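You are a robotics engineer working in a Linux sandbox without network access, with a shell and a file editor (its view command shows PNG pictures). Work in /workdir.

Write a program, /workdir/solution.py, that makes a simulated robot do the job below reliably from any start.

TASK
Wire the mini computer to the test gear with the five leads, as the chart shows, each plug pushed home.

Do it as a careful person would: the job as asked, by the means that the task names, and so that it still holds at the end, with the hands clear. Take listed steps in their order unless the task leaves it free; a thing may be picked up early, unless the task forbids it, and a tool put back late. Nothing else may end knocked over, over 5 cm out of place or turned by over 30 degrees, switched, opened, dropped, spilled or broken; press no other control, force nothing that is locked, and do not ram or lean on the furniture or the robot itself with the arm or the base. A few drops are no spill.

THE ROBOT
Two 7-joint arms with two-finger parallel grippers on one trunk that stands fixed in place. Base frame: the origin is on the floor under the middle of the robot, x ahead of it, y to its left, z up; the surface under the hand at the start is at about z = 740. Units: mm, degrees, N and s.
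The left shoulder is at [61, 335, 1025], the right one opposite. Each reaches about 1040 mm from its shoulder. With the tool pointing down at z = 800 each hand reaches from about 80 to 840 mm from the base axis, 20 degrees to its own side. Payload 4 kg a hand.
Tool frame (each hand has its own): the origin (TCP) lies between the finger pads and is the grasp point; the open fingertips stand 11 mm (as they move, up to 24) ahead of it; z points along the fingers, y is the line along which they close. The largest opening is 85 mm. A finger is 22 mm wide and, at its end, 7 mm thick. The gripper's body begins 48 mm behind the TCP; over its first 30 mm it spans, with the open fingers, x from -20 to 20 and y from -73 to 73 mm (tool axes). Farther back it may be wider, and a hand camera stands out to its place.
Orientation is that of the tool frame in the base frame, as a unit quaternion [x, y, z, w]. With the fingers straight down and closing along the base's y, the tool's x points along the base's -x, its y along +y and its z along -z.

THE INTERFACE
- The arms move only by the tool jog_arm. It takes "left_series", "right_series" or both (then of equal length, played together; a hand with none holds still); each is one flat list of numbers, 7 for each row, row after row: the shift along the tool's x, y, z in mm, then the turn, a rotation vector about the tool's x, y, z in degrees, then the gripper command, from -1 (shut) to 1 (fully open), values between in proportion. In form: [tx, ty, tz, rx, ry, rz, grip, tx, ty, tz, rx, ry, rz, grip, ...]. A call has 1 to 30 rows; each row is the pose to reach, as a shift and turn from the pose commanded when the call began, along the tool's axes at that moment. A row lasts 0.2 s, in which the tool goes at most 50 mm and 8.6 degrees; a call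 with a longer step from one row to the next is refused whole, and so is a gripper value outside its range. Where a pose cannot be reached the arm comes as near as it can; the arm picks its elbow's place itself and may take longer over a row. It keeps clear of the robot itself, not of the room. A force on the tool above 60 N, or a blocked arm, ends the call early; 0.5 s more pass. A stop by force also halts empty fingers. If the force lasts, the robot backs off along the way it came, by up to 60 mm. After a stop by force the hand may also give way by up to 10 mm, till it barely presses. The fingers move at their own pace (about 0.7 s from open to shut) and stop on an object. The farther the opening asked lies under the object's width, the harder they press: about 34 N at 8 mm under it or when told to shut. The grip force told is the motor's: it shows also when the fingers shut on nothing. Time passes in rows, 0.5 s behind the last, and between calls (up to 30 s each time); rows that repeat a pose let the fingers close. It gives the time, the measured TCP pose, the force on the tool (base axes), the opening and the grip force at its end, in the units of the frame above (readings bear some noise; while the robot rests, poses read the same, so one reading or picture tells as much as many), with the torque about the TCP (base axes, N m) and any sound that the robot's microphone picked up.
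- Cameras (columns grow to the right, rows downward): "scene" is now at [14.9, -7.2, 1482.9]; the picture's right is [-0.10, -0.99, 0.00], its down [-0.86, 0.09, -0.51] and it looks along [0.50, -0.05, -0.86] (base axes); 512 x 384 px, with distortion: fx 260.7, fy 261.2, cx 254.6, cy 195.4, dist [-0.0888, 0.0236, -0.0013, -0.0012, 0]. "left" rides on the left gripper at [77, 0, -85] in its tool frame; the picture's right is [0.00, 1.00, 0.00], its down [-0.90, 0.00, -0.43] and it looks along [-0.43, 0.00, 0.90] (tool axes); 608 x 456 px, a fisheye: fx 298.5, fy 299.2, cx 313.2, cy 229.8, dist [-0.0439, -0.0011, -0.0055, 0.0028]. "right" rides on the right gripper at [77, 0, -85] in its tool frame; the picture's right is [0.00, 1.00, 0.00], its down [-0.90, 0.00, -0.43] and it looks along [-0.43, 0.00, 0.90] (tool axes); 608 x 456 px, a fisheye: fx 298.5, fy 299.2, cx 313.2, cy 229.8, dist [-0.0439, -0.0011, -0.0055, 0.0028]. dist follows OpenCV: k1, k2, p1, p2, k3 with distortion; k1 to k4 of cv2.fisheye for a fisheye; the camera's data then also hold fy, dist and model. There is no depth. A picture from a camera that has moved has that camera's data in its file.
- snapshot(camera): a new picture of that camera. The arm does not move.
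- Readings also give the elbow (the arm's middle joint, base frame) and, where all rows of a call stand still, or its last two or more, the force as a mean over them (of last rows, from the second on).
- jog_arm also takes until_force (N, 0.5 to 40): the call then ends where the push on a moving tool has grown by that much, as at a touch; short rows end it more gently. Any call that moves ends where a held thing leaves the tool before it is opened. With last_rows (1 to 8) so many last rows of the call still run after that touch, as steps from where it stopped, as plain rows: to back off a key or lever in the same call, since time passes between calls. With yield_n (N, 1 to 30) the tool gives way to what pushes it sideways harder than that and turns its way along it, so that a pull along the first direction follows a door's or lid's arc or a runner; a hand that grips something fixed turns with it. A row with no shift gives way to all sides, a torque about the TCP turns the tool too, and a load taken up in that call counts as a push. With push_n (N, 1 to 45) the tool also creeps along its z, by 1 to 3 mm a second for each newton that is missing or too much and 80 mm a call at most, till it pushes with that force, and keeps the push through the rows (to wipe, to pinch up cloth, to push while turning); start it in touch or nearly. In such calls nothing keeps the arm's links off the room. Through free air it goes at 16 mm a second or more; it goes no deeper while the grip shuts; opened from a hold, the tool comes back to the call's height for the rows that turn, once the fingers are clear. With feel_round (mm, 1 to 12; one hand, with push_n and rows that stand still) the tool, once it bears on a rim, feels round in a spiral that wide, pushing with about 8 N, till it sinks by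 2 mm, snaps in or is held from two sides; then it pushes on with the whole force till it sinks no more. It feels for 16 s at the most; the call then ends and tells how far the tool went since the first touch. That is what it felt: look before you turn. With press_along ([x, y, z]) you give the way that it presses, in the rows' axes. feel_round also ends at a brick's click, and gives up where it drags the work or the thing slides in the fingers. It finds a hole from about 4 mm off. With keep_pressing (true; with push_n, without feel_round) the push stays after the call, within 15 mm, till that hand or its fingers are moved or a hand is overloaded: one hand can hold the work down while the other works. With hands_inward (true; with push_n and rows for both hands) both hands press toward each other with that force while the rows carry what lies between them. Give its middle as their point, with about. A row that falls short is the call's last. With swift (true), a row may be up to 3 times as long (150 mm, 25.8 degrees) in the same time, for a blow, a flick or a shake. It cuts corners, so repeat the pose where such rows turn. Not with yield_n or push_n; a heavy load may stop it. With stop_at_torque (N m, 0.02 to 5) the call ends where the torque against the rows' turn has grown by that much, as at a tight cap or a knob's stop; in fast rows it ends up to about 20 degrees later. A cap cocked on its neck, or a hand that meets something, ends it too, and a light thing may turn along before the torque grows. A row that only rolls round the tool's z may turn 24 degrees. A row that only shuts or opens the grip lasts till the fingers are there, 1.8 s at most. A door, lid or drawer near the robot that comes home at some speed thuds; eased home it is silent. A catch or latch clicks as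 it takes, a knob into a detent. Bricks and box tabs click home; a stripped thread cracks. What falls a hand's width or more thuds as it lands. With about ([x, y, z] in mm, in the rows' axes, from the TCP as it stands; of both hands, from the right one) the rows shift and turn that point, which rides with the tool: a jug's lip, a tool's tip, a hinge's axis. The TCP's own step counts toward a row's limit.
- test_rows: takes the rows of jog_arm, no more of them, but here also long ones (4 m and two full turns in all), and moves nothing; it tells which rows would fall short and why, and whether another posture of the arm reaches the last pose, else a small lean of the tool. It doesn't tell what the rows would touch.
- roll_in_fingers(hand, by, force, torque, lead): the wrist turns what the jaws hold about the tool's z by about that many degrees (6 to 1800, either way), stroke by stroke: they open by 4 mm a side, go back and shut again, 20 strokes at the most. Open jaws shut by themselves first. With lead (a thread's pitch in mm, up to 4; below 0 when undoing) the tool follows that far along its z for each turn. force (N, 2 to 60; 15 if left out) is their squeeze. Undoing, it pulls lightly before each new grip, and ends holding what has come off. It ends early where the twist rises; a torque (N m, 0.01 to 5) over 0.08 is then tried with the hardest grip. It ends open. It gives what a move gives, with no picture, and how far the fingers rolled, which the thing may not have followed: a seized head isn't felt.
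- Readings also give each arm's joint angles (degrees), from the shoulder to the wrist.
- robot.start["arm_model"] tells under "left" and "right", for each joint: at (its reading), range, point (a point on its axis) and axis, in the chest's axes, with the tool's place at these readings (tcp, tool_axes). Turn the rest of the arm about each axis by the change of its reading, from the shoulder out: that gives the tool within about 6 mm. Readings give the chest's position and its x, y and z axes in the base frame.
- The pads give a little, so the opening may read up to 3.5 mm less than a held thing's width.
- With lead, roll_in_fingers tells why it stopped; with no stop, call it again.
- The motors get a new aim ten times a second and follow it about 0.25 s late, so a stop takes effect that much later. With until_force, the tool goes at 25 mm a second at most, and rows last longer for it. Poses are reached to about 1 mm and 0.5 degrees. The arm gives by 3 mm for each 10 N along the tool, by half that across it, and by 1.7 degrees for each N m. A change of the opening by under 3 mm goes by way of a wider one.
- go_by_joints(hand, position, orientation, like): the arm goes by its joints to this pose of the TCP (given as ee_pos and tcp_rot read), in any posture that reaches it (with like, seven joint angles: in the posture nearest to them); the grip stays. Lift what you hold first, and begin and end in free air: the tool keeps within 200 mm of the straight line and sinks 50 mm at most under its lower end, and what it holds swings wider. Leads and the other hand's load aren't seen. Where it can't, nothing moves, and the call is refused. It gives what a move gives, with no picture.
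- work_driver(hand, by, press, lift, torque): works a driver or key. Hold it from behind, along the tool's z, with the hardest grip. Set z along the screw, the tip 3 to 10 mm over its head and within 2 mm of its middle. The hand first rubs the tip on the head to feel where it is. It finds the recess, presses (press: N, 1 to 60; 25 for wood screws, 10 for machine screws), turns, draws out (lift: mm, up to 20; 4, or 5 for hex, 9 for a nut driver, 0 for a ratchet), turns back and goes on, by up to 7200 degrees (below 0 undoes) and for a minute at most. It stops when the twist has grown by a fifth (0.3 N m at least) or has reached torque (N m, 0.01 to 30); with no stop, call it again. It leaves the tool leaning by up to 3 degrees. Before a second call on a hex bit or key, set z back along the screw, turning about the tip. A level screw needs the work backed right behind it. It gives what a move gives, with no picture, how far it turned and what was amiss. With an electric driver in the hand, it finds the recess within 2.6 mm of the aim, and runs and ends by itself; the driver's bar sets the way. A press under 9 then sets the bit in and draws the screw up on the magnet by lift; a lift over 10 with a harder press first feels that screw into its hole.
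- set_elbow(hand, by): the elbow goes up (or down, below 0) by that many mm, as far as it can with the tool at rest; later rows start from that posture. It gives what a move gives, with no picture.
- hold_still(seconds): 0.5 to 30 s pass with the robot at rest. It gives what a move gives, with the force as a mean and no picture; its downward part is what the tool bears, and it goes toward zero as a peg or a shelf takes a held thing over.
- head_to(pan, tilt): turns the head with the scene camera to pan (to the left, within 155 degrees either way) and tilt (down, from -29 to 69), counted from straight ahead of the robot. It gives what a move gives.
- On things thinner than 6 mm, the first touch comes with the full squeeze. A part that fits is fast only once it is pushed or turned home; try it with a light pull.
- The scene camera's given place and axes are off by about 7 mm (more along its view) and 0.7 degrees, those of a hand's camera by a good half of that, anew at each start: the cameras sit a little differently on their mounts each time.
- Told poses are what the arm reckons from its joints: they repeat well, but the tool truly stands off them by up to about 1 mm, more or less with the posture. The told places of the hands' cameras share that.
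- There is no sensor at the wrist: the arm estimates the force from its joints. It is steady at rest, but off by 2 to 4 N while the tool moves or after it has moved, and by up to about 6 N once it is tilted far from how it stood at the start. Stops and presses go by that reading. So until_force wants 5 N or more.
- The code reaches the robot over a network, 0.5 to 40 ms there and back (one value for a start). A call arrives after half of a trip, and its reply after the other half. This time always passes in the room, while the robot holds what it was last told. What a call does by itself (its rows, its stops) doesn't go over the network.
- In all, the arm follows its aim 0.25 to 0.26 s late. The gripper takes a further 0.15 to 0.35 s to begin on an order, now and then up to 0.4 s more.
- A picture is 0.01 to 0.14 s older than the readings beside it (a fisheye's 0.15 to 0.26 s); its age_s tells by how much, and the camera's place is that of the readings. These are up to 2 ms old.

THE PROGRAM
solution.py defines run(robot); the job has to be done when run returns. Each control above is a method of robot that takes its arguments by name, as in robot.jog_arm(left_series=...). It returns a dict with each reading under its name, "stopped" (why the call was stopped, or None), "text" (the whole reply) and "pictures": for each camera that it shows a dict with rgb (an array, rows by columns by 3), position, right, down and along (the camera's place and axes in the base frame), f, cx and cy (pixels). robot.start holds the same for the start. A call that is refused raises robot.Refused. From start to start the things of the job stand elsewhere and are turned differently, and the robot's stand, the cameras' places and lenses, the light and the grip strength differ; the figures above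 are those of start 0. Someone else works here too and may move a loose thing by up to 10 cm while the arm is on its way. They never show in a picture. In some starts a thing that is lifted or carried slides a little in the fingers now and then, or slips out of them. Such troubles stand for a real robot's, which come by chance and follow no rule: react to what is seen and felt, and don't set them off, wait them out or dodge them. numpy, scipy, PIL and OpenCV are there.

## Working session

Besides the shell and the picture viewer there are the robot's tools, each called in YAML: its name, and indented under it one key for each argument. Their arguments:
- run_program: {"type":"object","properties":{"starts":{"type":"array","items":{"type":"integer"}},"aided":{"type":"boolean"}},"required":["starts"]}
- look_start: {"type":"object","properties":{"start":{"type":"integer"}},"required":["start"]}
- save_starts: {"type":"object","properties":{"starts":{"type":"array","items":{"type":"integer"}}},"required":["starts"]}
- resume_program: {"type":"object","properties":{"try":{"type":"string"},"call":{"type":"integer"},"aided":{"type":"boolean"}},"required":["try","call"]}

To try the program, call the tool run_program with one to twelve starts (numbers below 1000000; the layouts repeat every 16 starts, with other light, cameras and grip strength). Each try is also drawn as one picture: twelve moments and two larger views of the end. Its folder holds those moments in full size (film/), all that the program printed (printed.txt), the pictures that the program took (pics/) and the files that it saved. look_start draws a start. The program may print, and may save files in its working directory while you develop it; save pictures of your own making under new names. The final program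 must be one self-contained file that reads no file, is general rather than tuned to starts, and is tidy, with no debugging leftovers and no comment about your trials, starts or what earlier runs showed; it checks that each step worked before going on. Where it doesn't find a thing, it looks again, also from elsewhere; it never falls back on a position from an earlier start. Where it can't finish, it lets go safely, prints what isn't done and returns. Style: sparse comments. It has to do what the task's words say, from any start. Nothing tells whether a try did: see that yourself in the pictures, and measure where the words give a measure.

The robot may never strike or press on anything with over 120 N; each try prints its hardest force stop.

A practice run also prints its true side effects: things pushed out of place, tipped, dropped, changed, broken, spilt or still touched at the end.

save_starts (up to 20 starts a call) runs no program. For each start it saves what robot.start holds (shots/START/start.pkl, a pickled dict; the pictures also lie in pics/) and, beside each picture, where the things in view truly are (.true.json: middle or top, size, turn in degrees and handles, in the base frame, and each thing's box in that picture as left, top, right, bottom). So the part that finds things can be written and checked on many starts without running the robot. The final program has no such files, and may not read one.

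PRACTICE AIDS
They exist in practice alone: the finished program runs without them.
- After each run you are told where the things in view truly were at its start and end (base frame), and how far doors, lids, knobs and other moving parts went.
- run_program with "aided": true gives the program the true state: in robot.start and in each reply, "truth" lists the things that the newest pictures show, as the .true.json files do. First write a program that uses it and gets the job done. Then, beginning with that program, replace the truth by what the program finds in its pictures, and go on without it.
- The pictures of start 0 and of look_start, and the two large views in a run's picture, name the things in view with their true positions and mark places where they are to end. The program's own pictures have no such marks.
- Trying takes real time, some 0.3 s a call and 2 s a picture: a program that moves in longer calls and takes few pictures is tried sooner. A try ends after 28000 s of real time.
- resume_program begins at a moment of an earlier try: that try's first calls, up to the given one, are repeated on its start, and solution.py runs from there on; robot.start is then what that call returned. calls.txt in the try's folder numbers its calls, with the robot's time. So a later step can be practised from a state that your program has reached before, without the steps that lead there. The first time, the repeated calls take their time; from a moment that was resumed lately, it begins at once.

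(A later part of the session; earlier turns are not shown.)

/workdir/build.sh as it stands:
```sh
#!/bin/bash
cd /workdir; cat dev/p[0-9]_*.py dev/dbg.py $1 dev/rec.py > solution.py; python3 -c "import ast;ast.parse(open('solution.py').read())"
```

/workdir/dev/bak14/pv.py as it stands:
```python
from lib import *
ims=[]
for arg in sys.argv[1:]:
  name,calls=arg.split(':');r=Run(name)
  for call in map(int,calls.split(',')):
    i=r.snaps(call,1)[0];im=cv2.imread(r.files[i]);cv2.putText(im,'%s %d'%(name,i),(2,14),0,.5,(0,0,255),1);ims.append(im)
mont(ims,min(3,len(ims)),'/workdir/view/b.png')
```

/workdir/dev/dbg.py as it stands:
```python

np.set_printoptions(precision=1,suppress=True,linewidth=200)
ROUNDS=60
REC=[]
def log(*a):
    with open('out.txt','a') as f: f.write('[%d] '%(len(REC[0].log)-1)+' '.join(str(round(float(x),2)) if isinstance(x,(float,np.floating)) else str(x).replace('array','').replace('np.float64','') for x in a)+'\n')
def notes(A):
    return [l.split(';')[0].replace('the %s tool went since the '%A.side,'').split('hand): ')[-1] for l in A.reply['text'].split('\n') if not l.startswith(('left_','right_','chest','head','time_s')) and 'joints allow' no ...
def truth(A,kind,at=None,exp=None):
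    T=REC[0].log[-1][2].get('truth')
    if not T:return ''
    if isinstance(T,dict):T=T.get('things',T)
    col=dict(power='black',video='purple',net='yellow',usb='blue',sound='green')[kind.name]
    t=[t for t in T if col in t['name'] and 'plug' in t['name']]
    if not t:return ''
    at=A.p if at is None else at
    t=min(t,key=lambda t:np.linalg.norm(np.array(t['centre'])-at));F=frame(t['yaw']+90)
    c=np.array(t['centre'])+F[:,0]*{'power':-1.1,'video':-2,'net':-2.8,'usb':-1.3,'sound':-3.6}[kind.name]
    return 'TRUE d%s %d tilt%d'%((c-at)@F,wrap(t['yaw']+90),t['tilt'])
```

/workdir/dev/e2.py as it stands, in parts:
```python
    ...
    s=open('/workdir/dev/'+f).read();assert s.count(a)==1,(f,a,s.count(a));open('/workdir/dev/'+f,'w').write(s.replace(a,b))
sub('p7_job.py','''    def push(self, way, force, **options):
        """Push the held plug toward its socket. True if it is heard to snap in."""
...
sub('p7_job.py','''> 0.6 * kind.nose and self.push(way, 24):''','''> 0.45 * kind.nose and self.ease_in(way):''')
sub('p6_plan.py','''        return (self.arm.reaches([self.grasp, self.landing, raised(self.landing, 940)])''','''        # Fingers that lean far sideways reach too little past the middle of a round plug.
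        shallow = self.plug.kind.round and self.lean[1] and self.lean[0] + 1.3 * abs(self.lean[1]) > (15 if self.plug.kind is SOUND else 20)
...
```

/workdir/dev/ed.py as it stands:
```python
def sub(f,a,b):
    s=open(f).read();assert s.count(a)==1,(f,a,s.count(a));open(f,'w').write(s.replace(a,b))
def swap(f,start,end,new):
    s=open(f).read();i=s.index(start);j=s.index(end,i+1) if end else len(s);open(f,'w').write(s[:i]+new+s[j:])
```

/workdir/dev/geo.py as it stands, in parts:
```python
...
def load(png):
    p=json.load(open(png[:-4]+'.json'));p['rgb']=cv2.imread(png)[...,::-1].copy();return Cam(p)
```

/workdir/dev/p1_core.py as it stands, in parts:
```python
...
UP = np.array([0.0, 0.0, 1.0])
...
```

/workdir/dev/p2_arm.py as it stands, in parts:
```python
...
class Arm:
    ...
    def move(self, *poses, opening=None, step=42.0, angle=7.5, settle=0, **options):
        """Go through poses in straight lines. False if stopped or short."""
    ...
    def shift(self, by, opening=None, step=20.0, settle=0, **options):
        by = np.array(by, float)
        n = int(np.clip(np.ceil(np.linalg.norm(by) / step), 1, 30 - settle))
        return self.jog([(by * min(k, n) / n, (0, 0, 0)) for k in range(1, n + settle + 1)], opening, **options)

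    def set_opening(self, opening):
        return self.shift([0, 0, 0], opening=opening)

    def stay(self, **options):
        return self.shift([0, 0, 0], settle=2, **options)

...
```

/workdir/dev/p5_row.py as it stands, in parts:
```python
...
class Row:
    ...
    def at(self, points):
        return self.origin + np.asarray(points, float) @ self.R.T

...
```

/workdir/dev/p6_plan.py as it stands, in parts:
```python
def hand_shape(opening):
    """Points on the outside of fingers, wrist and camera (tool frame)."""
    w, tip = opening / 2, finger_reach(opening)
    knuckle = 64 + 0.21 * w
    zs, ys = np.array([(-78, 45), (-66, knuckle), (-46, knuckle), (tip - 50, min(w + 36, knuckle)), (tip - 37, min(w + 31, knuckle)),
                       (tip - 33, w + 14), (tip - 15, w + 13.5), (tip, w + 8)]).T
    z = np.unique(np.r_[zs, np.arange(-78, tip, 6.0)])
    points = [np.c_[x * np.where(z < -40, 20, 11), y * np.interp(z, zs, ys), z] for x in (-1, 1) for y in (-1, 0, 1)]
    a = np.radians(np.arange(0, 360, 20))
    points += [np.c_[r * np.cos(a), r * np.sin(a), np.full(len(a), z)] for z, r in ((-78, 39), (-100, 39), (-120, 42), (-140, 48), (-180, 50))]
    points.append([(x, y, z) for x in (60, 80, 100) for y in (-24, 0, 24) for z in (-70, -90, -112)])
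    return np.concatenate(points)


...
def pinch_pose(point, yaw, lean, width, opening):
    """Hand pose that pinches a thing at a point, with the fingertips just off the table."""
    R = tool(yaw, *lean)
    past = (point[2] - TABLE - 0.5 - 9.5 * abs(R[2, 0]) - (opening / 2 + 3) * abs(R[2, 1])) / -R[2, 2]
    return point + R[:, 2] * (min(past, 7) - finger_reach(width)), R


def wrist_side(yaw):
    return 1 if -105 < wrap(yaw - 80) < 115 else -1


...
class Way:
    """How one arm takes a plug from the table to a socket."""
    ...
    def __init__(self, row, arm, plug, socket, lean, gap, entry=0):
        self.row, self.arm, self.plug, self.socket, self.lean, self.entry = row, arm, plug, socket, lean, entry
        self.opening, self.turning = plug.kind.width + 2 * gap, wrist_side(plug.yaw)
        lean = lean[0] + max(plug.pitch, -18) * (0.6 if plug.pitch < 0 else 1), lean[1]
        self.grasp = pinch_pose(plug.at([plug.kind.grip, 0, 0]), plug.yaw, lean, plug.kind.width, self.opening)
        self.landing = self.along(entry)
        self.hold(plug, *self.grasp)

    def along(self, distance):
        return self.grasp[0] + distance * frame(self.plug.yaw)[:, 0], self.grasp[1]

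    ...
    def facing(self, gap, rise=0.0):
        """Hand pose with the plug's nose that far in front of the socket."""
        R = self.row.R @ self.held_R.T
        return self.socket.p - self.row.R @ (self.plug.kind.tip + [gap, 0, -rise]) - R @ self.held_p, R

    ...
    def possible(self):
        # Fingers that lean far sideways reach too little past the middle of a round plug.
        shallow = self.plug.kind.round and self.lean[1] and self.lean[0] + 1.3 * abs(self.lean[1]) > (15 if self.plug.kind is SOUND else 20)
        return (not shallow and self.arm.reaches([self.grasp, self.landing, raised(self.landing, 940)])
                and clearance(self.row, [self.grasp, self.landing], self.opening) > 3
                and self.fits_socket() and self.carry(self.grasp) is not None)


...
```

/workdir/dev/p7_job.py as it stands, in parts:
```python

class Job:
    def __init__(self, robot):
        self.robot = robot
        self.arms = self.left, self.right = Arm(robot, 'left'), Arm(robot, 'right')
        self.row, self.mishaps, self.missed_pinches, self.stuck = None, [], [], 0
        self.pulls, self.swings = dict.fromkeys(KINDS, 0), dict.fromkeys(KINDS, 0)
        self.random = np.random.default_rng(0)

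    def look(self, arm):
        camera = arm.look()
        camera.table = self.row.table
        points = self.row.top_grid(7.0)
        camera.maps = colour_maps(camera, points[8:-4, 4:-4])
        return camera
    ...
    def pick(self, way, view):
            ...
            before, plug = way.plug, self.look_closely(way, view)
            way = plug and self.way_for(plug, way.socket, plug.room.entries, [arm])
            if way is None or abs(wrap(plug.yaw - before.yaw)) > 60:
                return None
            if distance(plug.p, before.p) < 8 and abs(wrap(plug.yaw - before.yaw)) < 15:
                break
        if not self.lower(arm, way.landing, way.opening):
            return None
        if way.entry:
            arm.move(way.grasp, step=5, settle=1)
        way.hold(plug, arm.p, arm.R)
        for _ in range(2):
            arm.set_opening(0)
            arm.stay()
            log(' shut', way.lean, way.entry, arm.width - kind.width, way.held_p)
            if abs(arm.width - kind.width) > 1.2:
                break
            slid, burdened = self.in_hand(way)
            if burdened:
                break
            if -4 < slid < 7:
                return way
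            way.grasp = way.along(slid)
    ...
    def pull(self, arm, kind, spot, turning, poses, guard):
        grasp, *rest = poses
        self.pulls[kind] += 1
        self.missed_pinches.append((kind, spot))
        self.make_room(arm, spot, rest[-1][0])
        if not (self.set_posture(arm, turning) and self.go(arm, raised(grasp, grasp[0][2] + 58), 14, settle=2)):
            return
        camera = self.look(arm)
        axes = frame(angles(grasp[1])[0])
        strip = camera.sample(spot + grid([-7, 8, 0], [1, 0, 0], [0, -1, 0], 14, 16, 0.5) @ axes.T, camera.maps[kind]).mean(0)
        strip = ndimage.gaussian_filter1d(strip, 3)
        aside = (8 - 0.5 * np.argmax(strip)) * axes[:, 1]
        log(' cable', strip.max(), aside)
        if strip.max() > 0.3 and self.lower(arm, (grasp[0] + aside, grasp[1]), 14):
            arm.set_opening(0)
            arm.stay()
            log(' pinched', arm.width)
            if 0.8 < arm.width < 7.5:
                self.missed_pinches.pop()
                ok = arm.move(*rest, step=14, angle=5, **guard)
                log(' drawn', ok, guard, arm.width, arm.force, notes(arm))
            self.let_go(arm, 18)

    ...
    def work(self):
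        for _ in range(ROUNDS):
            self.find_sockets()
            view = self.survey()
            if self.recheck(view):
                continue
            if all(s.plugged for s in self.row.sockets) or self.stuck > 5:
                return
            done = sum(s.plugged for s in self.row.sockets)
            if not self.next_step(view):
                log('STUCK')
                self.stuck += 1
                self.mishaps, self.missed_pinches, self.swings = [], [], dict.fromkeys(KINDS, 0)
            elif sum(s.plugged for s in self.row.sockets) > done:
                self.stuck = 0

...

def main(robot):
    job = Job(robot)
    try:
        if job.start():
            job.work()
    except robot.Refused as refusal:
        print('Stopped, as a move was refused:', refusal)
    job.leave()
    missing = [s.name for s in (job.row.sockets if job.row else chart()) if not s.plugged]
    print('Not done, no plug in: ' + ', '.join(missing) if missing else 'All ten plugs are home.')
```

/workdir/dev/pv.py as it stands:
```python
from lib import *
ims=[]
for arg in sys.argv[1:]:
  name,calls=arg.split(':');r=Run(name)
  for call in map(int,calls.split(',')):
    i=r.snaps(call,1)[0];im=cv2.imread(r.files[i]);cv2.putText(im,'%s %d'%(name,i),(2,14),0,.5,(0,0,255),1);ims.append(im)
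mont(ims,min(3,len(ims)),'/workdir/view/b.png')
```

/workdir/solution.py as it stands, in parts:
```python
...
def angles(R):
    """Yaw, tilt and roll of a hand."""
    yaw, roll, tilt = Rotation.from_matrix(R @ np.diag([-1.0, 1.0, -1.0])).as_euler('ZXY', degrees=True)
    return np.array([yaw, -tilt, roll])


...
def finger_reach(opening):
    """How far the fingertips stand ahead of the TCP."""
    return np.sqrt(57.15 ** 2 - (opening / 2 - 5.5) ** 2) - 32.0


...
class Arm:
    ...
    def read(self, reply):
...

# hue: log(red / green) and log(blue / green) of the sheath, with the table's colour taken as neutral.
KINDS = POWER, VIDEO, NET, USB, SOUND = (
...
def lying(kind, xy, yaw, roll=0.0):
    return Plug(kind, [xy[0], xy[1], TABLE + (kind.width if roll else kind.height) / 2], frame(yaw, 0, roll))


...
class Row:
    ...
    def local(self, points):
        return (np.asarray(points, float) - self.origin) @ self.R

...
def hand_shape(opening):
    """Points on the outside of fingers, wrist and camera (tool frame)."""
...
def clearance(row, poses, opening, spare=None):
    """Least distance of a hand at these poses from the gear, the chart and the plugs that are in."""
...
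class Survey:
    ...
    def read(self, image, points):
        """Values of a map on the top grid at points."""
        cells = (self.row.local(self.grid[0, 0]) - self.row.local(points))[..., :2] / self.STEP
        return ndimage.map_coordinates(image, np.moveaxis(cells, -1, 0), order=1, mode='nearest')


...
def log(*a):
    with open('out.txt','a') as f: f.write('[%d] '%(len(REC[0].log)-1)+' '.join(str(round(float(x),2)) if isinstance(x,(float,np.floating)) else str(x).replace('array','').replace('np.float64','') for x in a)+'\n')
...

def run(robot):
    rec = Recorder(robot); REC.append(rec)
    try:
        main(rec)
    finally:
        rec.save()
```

```bash
cd /workdir; cat > dev/t42.py <<'E'
import glob,re,collections,sys,pickle,numpy as np
sys.path.insert(0,'/workdir')
import solution as S
st=collections.defaultdict(list)
for d in sorted(sum([glob.glob('/workdir/runs/%s_*'%r) for r in sys.argv[1:]],[])):
    try: L=open(d+'/out.txt').read().split('\n');log=pickle.load(open(d+'/log.pkl','rb'))
    except: continue
    for l in L:
        if ' PULL ' in l: kind,side=l.split()[2:4];sw='SWING' in l
        m=re.search(r'\[(\d+)\]\s+pinched (\S+)',l)
        if m:
            c=int(m[1]);r=log[c-2][2];R=S.Rotation.from_quat(r[side+'_tcp_rot']).as_matrix();a=S.angles(R)
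            z=r[side+'_ee_pos'][2]+R[2,2]*S.finger_reach(14)-9.5*abs(R[2,0])-10*abs(R[2,1])-740
            f0=[x[2] for x in log[c-5:c-2] if x[0]=='jog_arm' and x[2][side+'_ee_pos'][2]>r[side+'_ee_pos'][2]+8][-1][side+'_wrist_force'][2]
            st[(kind,round(abs(a[1])/12)*12,round(abs(a[2])/9)*9)].append((float(m[2]),z,r[side+'_wrist_force'][2]-f0))
for k in sorted(st):
    v=np.array(st[k]);bad=v[:,0]<=0.8
    print(k,len(v),'bad',bad.sum(),'w',np.median(v[~bad,0]) if (~bad).any() else 0,'z',v[:,1].mean().round(1),v[bad,1].round(1),'f',np.percentile(v[:,2],[10,50,90]).round(1))
E
python3 dev/t42.py 013 014 015 016 017
```

```text
Traceback (most recent call last):
  File "/workdir/dev/t42.py", line 12, in <module>
    c=int(m[1]);r=log[c-2][2];R=S.Rotation.from_quat(r[side+'_tcp_rot']).as_matrix();a=S.angles(R)
                                                       ^^^^
NameError: name 'side' is not defined. Did you mean: 'slice'?
```

```bash
cd /workdir; python3 dev/t42.py 014 015 016 017
```

```text
('net', 0, 0) 39 bad 1 w 2.6 z 0.7 [1.9] f [-0.9  0.3  4.6]
('net', 0, 9) 2 bad 0 w 1.0 z 0.4 [] f [0.6 1.2 1.8]
('net', 12, 0) 5 bad 0 w 2.4 z 0.3 [] f [0.2 0.3 0.9]
('net', 24, 0) 1 bad 0 w 2.0 z 0.6 [] f [2.1 2.1 2.1]
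('power', 0, 0) 39 bad 0 w 2.7 z 0.5 [] f [-1.   0.3  1.5]
('power', 0, 9) 5 bad 4 w 1.3 z 0.7 [1.  0.7 1.2 0.8] f [-0.6  0.4  0.9]
('power', 12, 0) 10 bad 0 w 2.4 z 0.5 [] f [-0.2  0.1  1. ]
('power', 12, 9) 2 bad 2 w 0 z 0.6 [0.5 0.7] f [-1.3 -0.4  0.6]
('power', 24, 0) 4 bad 0 w 2.2 z 0.4 [] f [0.6 0.7 0.9]
('sound', 0, 0) 12 bad 0 w 2.5 z 0.6 [] f [-0.8 -0.   1.2]
('sound', 0, 9) 11 bad 2 w 3.2 z 0.2 [0.7 0.7] f [-1.1 -0.1  1.1]
('sound', 12, 0) 8 bad 0 w 2.15 z 0.3 [] f [-1.7  0.2  1.3]
('sound', 12, 9) 6 bad 5 w 1.6 z 0.6 [-0.2  0.8  0.4  0.5  1.2] f [-2.1  0.   2.4]
('sound', 24, 0) 13 bad 0 w 2.4 z 0.4 [] f [-0.7 -0.2  1. ]
('usb', 0, 0) 22 bad 0 w 2.9 z 0.5 [] f [-2.  -0.2  1.6]
('usb', 0, 9) 1 bad 1 w 0 z 0.8 [0.8] f [0.1 0.1 0.1]
('usb', 12, 0) 1 bad 0 w 1.9 z 0.7 [] f [-0.5 -0.5 -0.5]
('video', 0, 0) 6 bad 0 w 3.1500000000000004 z 0.0 [] f [-0.9 -0.4  0.8]
```

```bash
cd /workdir/dev; python3 - <<'E'
import pickle
log=pickle.load(open('/workdir/runs/017_start109/log.pkl','rb'))
for c in (42,43): print(c,log[c][1].keys(),log[c][2]['stopped'],[l for l in log[c][2]['text'].split('\n') if not l.startswith(('left_','chest','head','time_s','right_tcp','right_w','right_g','right_m','right_el'))])
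from ed import sub
sub('p6_plan.py','''        self.grasp = pinch_pose(plug.at([plug.kind.grip, 0, 0]), plug.yaw, lean, plug.kind.width, self.opening)
        self.landing = self.along(entry)
''','''        self.grasp = p, R = pinch_pose(plug.at([plug.kind.grip, 0, 0]), plug.yaw, lean, plug.kind.width, self.opening)
        self.landing = self.along(entry)
        if plug.kind.round:
            self.grasp = p - full_depth(R) * UP, R
''')
sub('p6_plan.py','''def wrist_side(yaw):''','''def full_depth(R):
    """How much lower than that the hand goes for a round thing, which slips from a shallow pinch."""
    return 0.8 + 4.5 * abs(R[2, 1])


def wrist_side(yaw):''')
sub('p6_plan.py','''        # Fingers that lean far sideways reach too little past the middle of a round plug.
        shallow = self.plug.kind.round and self.lean[1] and self.lean[0] + 1.3 * abs(self.lean[1]) > (15 if self.plug.kind is SOUND else 20)
''','''        shallow = self.plug.kind.round and self.lean[0] + abs(self.lean[1]) > 22
''')
sub('p7_job.py','''        if way.entry:
            arm.move(way.grasp''','''        if way.entry or kind.round:
            arm.move(way.grasp''')
sub('p7_job.py','''            arm.set_opening(0)
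            arm.stay()
            log(' pinched', arm.width)''','''            arm.shift(-full_depth(arm.R) * UP, opening=0, settle=1)
            arm.stay()
            log(' pinched', arm.width, arm.force)''')
E
cd ..; ./build.sh
```

```text
42 dict_keys(['right_series']) None ['right_ee_pos: [393.9, -316.9, 825.4]', 'right_joint angles: [-44.8, 65.0, -74.3, 103.2, 44.1, 77.5, 109.7]', "right joints allow a turn about the tool's z of: [360.0, -90.0]"]
43 dict_keys(['right_series', 'until_force']) stopped in row 3 (right hand): the force on the tool changed by as much as was asked; the commanded pose now lies on the row's line, as far along as the tool got ['right_ee_pos: [393.1, -315.7, 787.9]', 'right_joint angles: [-44.1, 67.9, -71.0, 105.1, 47.9, 72.9, 108.9]', "right joints allow a turn about the tool's z of: [360.0, -90.0]", "stopped in row 3 (right hand): the force on the tool changed by as much as was asked; the commanded pose now lies on the row's line, as far along as the tool got"]
```

```bash
cd /workdir/dev; python3 - <<'E'
import pickle,sys,glob,re,numpy as np
sys.path.insert(0,'/workdir')
import solution as S
np.set_printoptions(precision=1,suppress=True)
log=pickle.load(open('/workdir/runs/017_start109/log.pkl','rb'))
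r=log[43][2];R=S.Rotation.from_quat(r['right_tcp_rot']).as_matrix();p=np.array(r['right_ee_pos'])
row=S.Row(482,30);print(S.angles(R),S.clearance(row,[(p,R)],14),r['right_wrist_force'],r['right_moment'],log[42][2]['right_wrist_force'],np.array(log[43][1]['right_series']).reshape(-1,7))
pts=row.local(p+S.hand_shape(14)@R.T);print(pts[np.argsort(-pts[:,0])[:5]], r['right_elbow'])
# all guard stops
for d in sorted(glob.glob('/workdir/runs/01[4-7]_*')):
    log=pickle.load(open(d+'/log.pkl','rb'))
    for c,(n,kw,r) in enumerate(log):
        if n=='jog_arm' and r['stopped'] and 'until_force' in kw:
            s='left' if 'left_series' in kw else 'right';R=S.Rotation.from_quat(r[s+'_tcp_rot']).as_matrix()
            print(d[-12:],c,kw['until_force'],r[s+'_ee_pos'],S.angles(R),r[s+'_wrist_force'],r[s+'_moment'],r[s+'_width'])
E
```

```text
[-25.8 -23.4   0.2] 16.21813792110329 [0.2, -0.2, -0.3] [0.05, -0.06, 0.13] [-1.2, -0.1, 0.1] [[ -8.8   0.4  19.9  -0.1   0.1  -0.1  -0.7]
 [-17.7   0.9  39.8  -0.2   0.2  -0.2  -0.7]
 [-17.7   0.9  39.8  -0.2   0.2  -0.2  -0.7]]
[[  21.4 -380.6  194.6]
 [  20.8 -363.6  198.1]
 [  16.5 -397.2  193.3]
 [  14.6 -348.2  203.4]
 [   6.5 -411.4  194.4]] [331.9, -607.0, 1188.9]
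/014_start15 41 15 [396.0, -350.6, 796.3] [-17.1 -22.4   0.6] [-4.1, -0.4, 2.5] [-0.03, -0.95, -0.14] 14.0
/015_start11 42 15 [551.2, 130.3, 797.3] [10.6 12.6 -0.6] [-1.7, 1.6, 1.1] [-0.06, -0.26, 0.02] 14.4
017_start103 279 8 [365.1, -163.2, 769.8] [106.7  -0.    0.3] [3.5, -2.1, 3.2] [0.09, 0.63, -0.19] 3.0
017_start109 43 15 [393.1, -315.7, 787.9] [-25.8 -23.4   0.2] [0.2, -0.2, -0.3] [0.05, -0.06, 0.13] 13.9
017_start111 41 15 [396.1, -351.0, 798.6] [-15.9 -22.6   0.3] [-3.2, 0.7, 2.1] [0.04, -0.22, 0.18] 13.9
```

```bash
cd /workdir/dev; cat > t43.py <<'E'
import pickle,sys,glob,re,numpy as np
sys.path.insert(0,'/workdir')
import solution as S
np.set_printoptions(precision=1,suppress=True,linewidth=200)
LAY={0:(482,-20),1:(532,130),4:(482,-20),15:(482,-20),6:(532,30),8:(532,-20),11:(582,-20),14:(582,130)}
def near(row,p,R,w):
    shape=S.hand_shape(w);pts=row.local(p+shape@R.T)
    sol=np.array([(0,lo-4,0,200,hi+4,top+1) for lo,hi,top in S.BOXES]+[(100,-460,0,400,440,268)],float)
    g=np.linalg.norm(np.maximum(np.maximum(sol[:,:3]-pts[:,None],pts[:,None]-sol[:,3:]),0),axis=-1)
    i,k=np.unravel_index(g.argmin(),g.shape);return round(g[i,k],1),k,shape[i],pts[i]
for d in sorted(glob.glob('/workdir/runs/01[4-7]_*')):
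    log=pickle.load(open(d+'/log.pkl','rb'));row=S.Row(*LAY.get(int(d.split('start')[1])%16,(482,30)))
    for c,(n,kw,r) in enumerate(log):
        if n=='jog_arm' and kw.get('until_force')==15:
            s='left' if 'left_series' in kw else 'right';R=S.Rotation.from_quat(r[s+'_tcp_rot']).as_matrix();p=np.array(r[s+'_ee_pos'])
            if r['stopped']: print('STOP',d[-12:],c,row.local(p),S.angles(R),*near(row,p,R,r[s+'_width']),r[s+'_joint angles'])
            elif S.angles(R)[1]*np.cos(np.radians(S.angles(R)[0]))<-8:
                r=log[c+1][2];p=np.array(r[s+'_ee_pos']);print('  ok',d[-12:],c,row.local(p),S.angles(R),*near(row,p,R,r[s+'_width']),r[s+'_wrist_force'])
E
python3 t43.py; python3 pv.py 017_start111:39 015_start11:40 017_start109:41
```

```text
  ok /014_start12 41 [-100.6 -187.7   27.1] [151.4  11.9   0.1] 6.2 4 [100.   0. -70.] [  -2.  -241.4   74.9] [0.3, 0.0, 0.8]
  ok /014_start13 43 [ -95.7 -344.4   26.9] [-27.3 -23.5   0.1] 9.5 5 [ -45.1   16.4 -140. ] [  -1.9 -374.6  137.3] [0.1, -0.6, 1.3]
STOP /014_start15 41 [ -86.  -330.6   56.3] [-17.1 -22.4   0.6] 15.2 5 [ -36.6   13.3 -100. ] [ -13.6 -339.8  135. ] [-48.0, 78.1, -85.0, 103.5, -121.9, -89.3, -69.8]
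STOP /015_start11 42 [-30.8 150.3  57.3] [10.6 12.6 -0.6] 10.1 1 [-36.6 -13.3 -78. ] [-10.1 141.5 141.6] [-7.7, 58.2, -60.1, 98.7, 72.7, 59.0, 88.4]
STOP 017_start109 43 [ -88.9 -345.7   47.9] [-25.8 -23.4   0.2] 16.2 5 [ -39.5   14.4 -120. ] [  -7.3 -369.5  142.5] [-44.1, 67.9, -71.0, 105.1, 47.9, 72.9, 108.9]
STOP 017_start111 41 [ -85.9 -331.    58.6] [-15.9 -22.6   0.3] 15.6 5 [ -36.6   13.3 -100. ] [ -12.8 -338.4  136.9] [-47.5, 78.4, -85.6, 103.0, -121.7, -90.8, -69.1]
```

View /workdir/runs/017_start109/film.png

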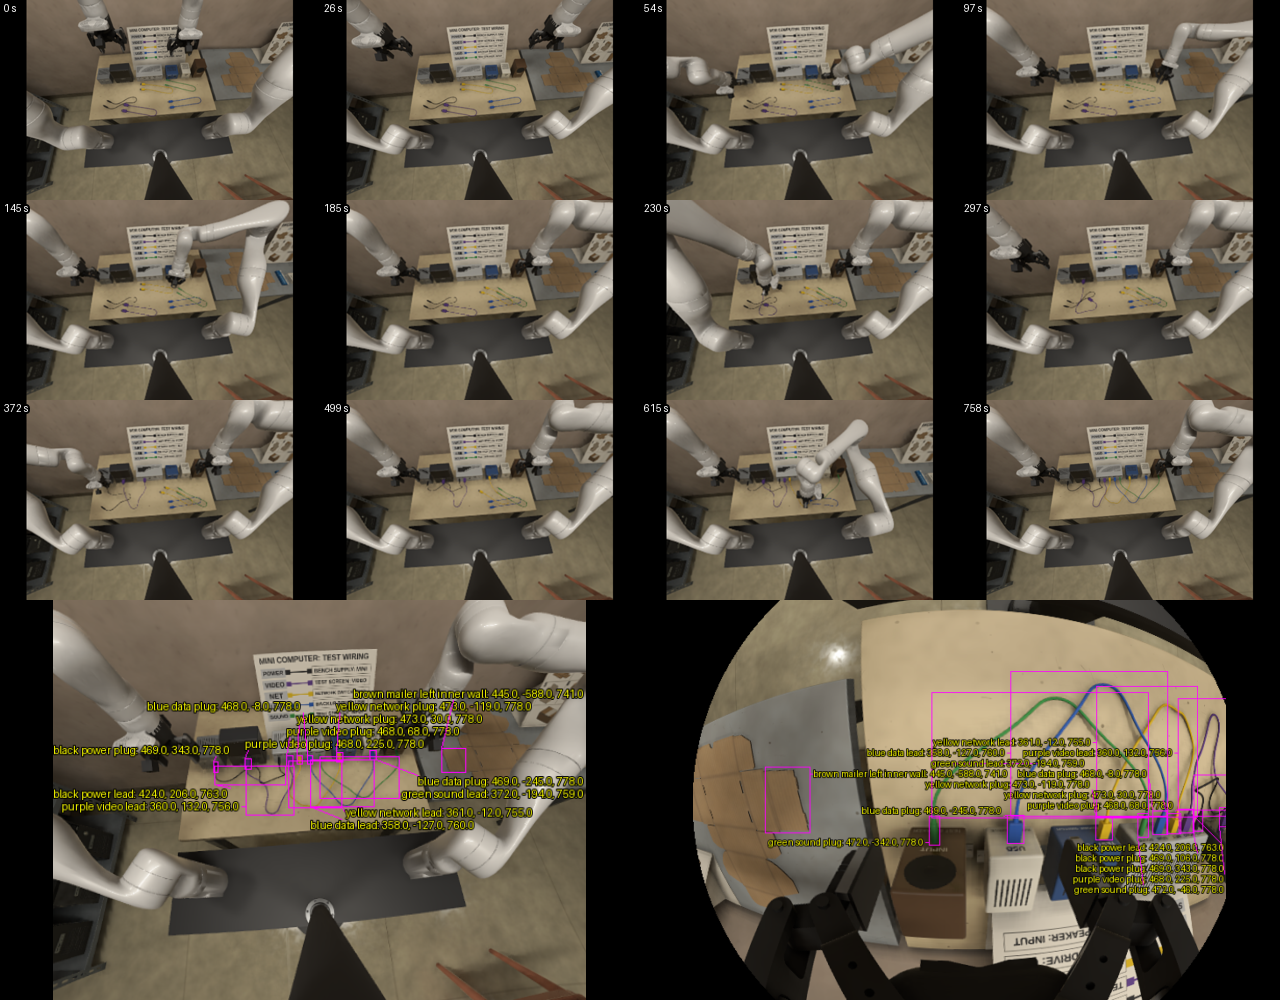

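```bash
cd /workdir/dev; python3 - <<'E'
from ed import sub
sub('p6_plan.py','''for z, r in ((-78, 39), (-100, 39), (-120, 42), (-140, 48), (-180, 50))]''','''for z, r in rings]''')
sub('p6_plan.py','''    a = np.radians(np.arange(0, 360, 20))
''','''    a = np.radians(np.arange(0, 360, 20))
    rings = (-78, 39), (-87, 48), (-87, 56), (-97, 56), (-106, 56), (-122, 42), (-140, 48), (-180, 50)
''')
E
cd ..; ./build.sh; cd dev; python3 t43.py | cut -c1-150; python3 - <<'E'
import sys,numpy as np
sys.path.insert(0,'/workdir')
import solution as S
row=S.Row(482,30)
for s in row.sockets: s.p=row.at([0,s.places[0],38])
for s in row.sockets:
    out=[]
    for lean in [(4,0),(10,0),(15,0),(19,0),(10,7),(15,7)]:
        w=S.Way(row,None,S.lying(s.kind,(300,0),0),s,lean,4.5)
        out.append(round(S.clearance(row,[w.facing(-s.kind.nose)],s.kind.width,s),1))
    print(s.name,out)
E
```

```text
  ok /014_start12 41 [-100.6 -187.7   27.1] [151.4  11.9   0.1] 6.2 4 [100.   0. -70.] [  -2.  -241.4   74.9] [0.3, 0.0, 0.8]
  ok /014_start13 43 [ -95.7 -344.4   26.9] [-27.3 -23.5   0.1] 6.5 5 [ -52.6   19.2 -106. ] [  -6.5 -369.   103.1] [0.1, -0.6, 1.3]
STOP /014_start15 41 [ -86.  -330.6   56.3] [-17.1 -22.4   0.6] 0.0 5 [-52.6  19.2 -97. ] [   1.2 -338.2  126.2] [-48.0, 78.1, -85.0, 103.5, -121.9, -
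STOP /015_start11 42 [-30.8 150.3  57.3] [10.6 12.6 -0.6] 0.9 1 [-52.6 -19.2 -87. ] [  4.3 138.4 153.9] [-7.7, 58.2, -60.1, 98.7, 72.7, 59.0, 88.4]
STOP 017_start109 43 [ -88.9 -345.7   47.9] [-25.8 -23.4   0.2] 0.0 5 [ -52.6   19.2 -106. ] [   0.7 -368.   124.4] [-44.1, 67.9, -71.0, 105.1, 47.9, 
STOP 017_start111 41 [ -85.9 -331.    58.6] [-15.9 -22.6   0.3] 0.0 5 [-52.6  19.2 -97. ] [   1.9 -336.5  128. ] [-47.5, 78.4, -85.6, 103.0, -121.7, -
computer POWER [np.float64(0.0), np.float64(5.6), np.float64(5.7), np.float64(5.9), np.float64(5.9), np.float64(6.1)]
computer VIDEO [np.float64(5.7), np.float64(5.6), np.float64(5.7), np.float64(5.9), np.float64(6.0), np.float64(6.3)]
computer NET [np.float64(5.7), np.float64(5.4), np.float64(5.4), np.float64(5.6), np.float64(5.7), np.float64(5.9)]
computer USB [np.float64(5.8), np.float64(5.8), np.float64(6.0), np.float64(6.3), np.float64(6.1), np.float64(6.5)]
computer SOUND [np.float64(5.8), np.float64(5.7), np.float64(5.8), np.float64(6.1), np.float64(5.9), np.float64(6.2)]
bench supply MINI [np.float64(0.0), np.float64(5.6), np.float64(5.7), np.float64(5.9), np.float64(5.9), np.float64(6.1)]
test screen VIDEO [np.float64(0.0), np.float64(0.0), np.float64(2.8), np.float64(5.9), np.float64(0.0), np.float64(5.0)]
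network switch TEST [np.float64(5.7), np.float64(5.4), np.float64(5.4), np.float64(5.6), np.float64(5.7), np.float64(5.9)]
backup drive USB [np.float64(1.5), np.float64(5.8), np.float64(6.0), np.float64(6.3), np.float64(6.1), np.float64(6.5)]
test speaker INPUT [np.float64(1.5), np.float64(5.7), np.float64(5.8), np.float64(6.1), np.float64(5.9), np.float64(6.2)]
```

```bash
cd /workdir; cat > final.sh <<'E'
#!/bin/bash
# final build: no logging
cd /workdir; python3 - <<'PY'
import glob,re,ast
s=''.join(open(f).read() for f in sorted(glob.glob('dev/p[0-9]_*.py')))
def sub(a,b):
    global s
    assert s.count(a)==1,(a,s.count(a));s=s.replace(a,b)
sub("""Refused as refusal:
                log('refused', self.side, tilt, self.q, refusal)
""","""Refused:
                continue
""")
sub("ok = arm.move(","arm.move(")
sub("def main(robot):","def run(robot):")
s=re.sub(r'(?m)^ *log\(.*\n','',s)
assert not re.search(r'(?<![\w.])(log|truth|notes)\(',s.replace('# hue: log(red / green) and log(blue','')),'leftover'
t=ast.parse(s)
# unused names
names={n.id for n in ast.walk(t) if isinstance(n,ast.Name) and isinstance(n.ctx,ast.Load)}|{n.attr for n in ast.walk(t) if isinstance(n,ast.Attribute) and isinstance(n.ctx,ast.Load)}
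for n in ast.walk(t):
    if isinstance(n,(ast.FunctionDef,ast.ClassDef)) and n.name not in names and n.name not in('run','__init__'):print('unused def',n.name)
    if isinstance(n,ast.Attribute) and isinstance(n.ctx,ast.Store) and n.attr not in names:print('unused attr',n.attr)
    if isinstance(n,ast.alias) and (n.asname or n.name) not in names:print('unused import',n.name)
    if isinstance(n,ast.FunctionDef):
        ld={m.id for m in ast.walk(n) if isinstance(m,ast.Name) and isinstance(m.ctx,ast.Load)}
        for v in {m.id for m in ast.walk(n) if isinstance(m,ast.Name) and isinstance(m.ctx,ast.Store)}|{a.arg for a in n.args.args}:
            if v not in ld and v not in('_','self'):print('unused var',n.name,v)
for n in t.body:
    if isinstance(n,ast.Assign):
        for m in ast.walk(n.targets[0]):
            if isinstance(m,ast.Name) and m.id not in names:print('unused const',m.id)
open('solution.py','w').write(s);print(len(s.split('\n')),'lines; longest',max(map(len,s.split('\n'))))
PY
E
chmod +x final.sh; cd dev; python3 - <<'E'
from ed import sub
sub('dbg.py','ROUNDS=60\n','')
sub('p7_job.py','''class Job:
''','''class Job:
    """Each round surveys the table, then puts in one plug or moves a lead to free one."""

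    ROUNDS = 60

''')
sub('p7_job.py','range(ROUNDS)','range(self.ROUNDS)')
E
cd ..; ./final.sh; cp solution.py dev/final_a.py; ./build.sh
```

```text
1508 lines; longest 149
```

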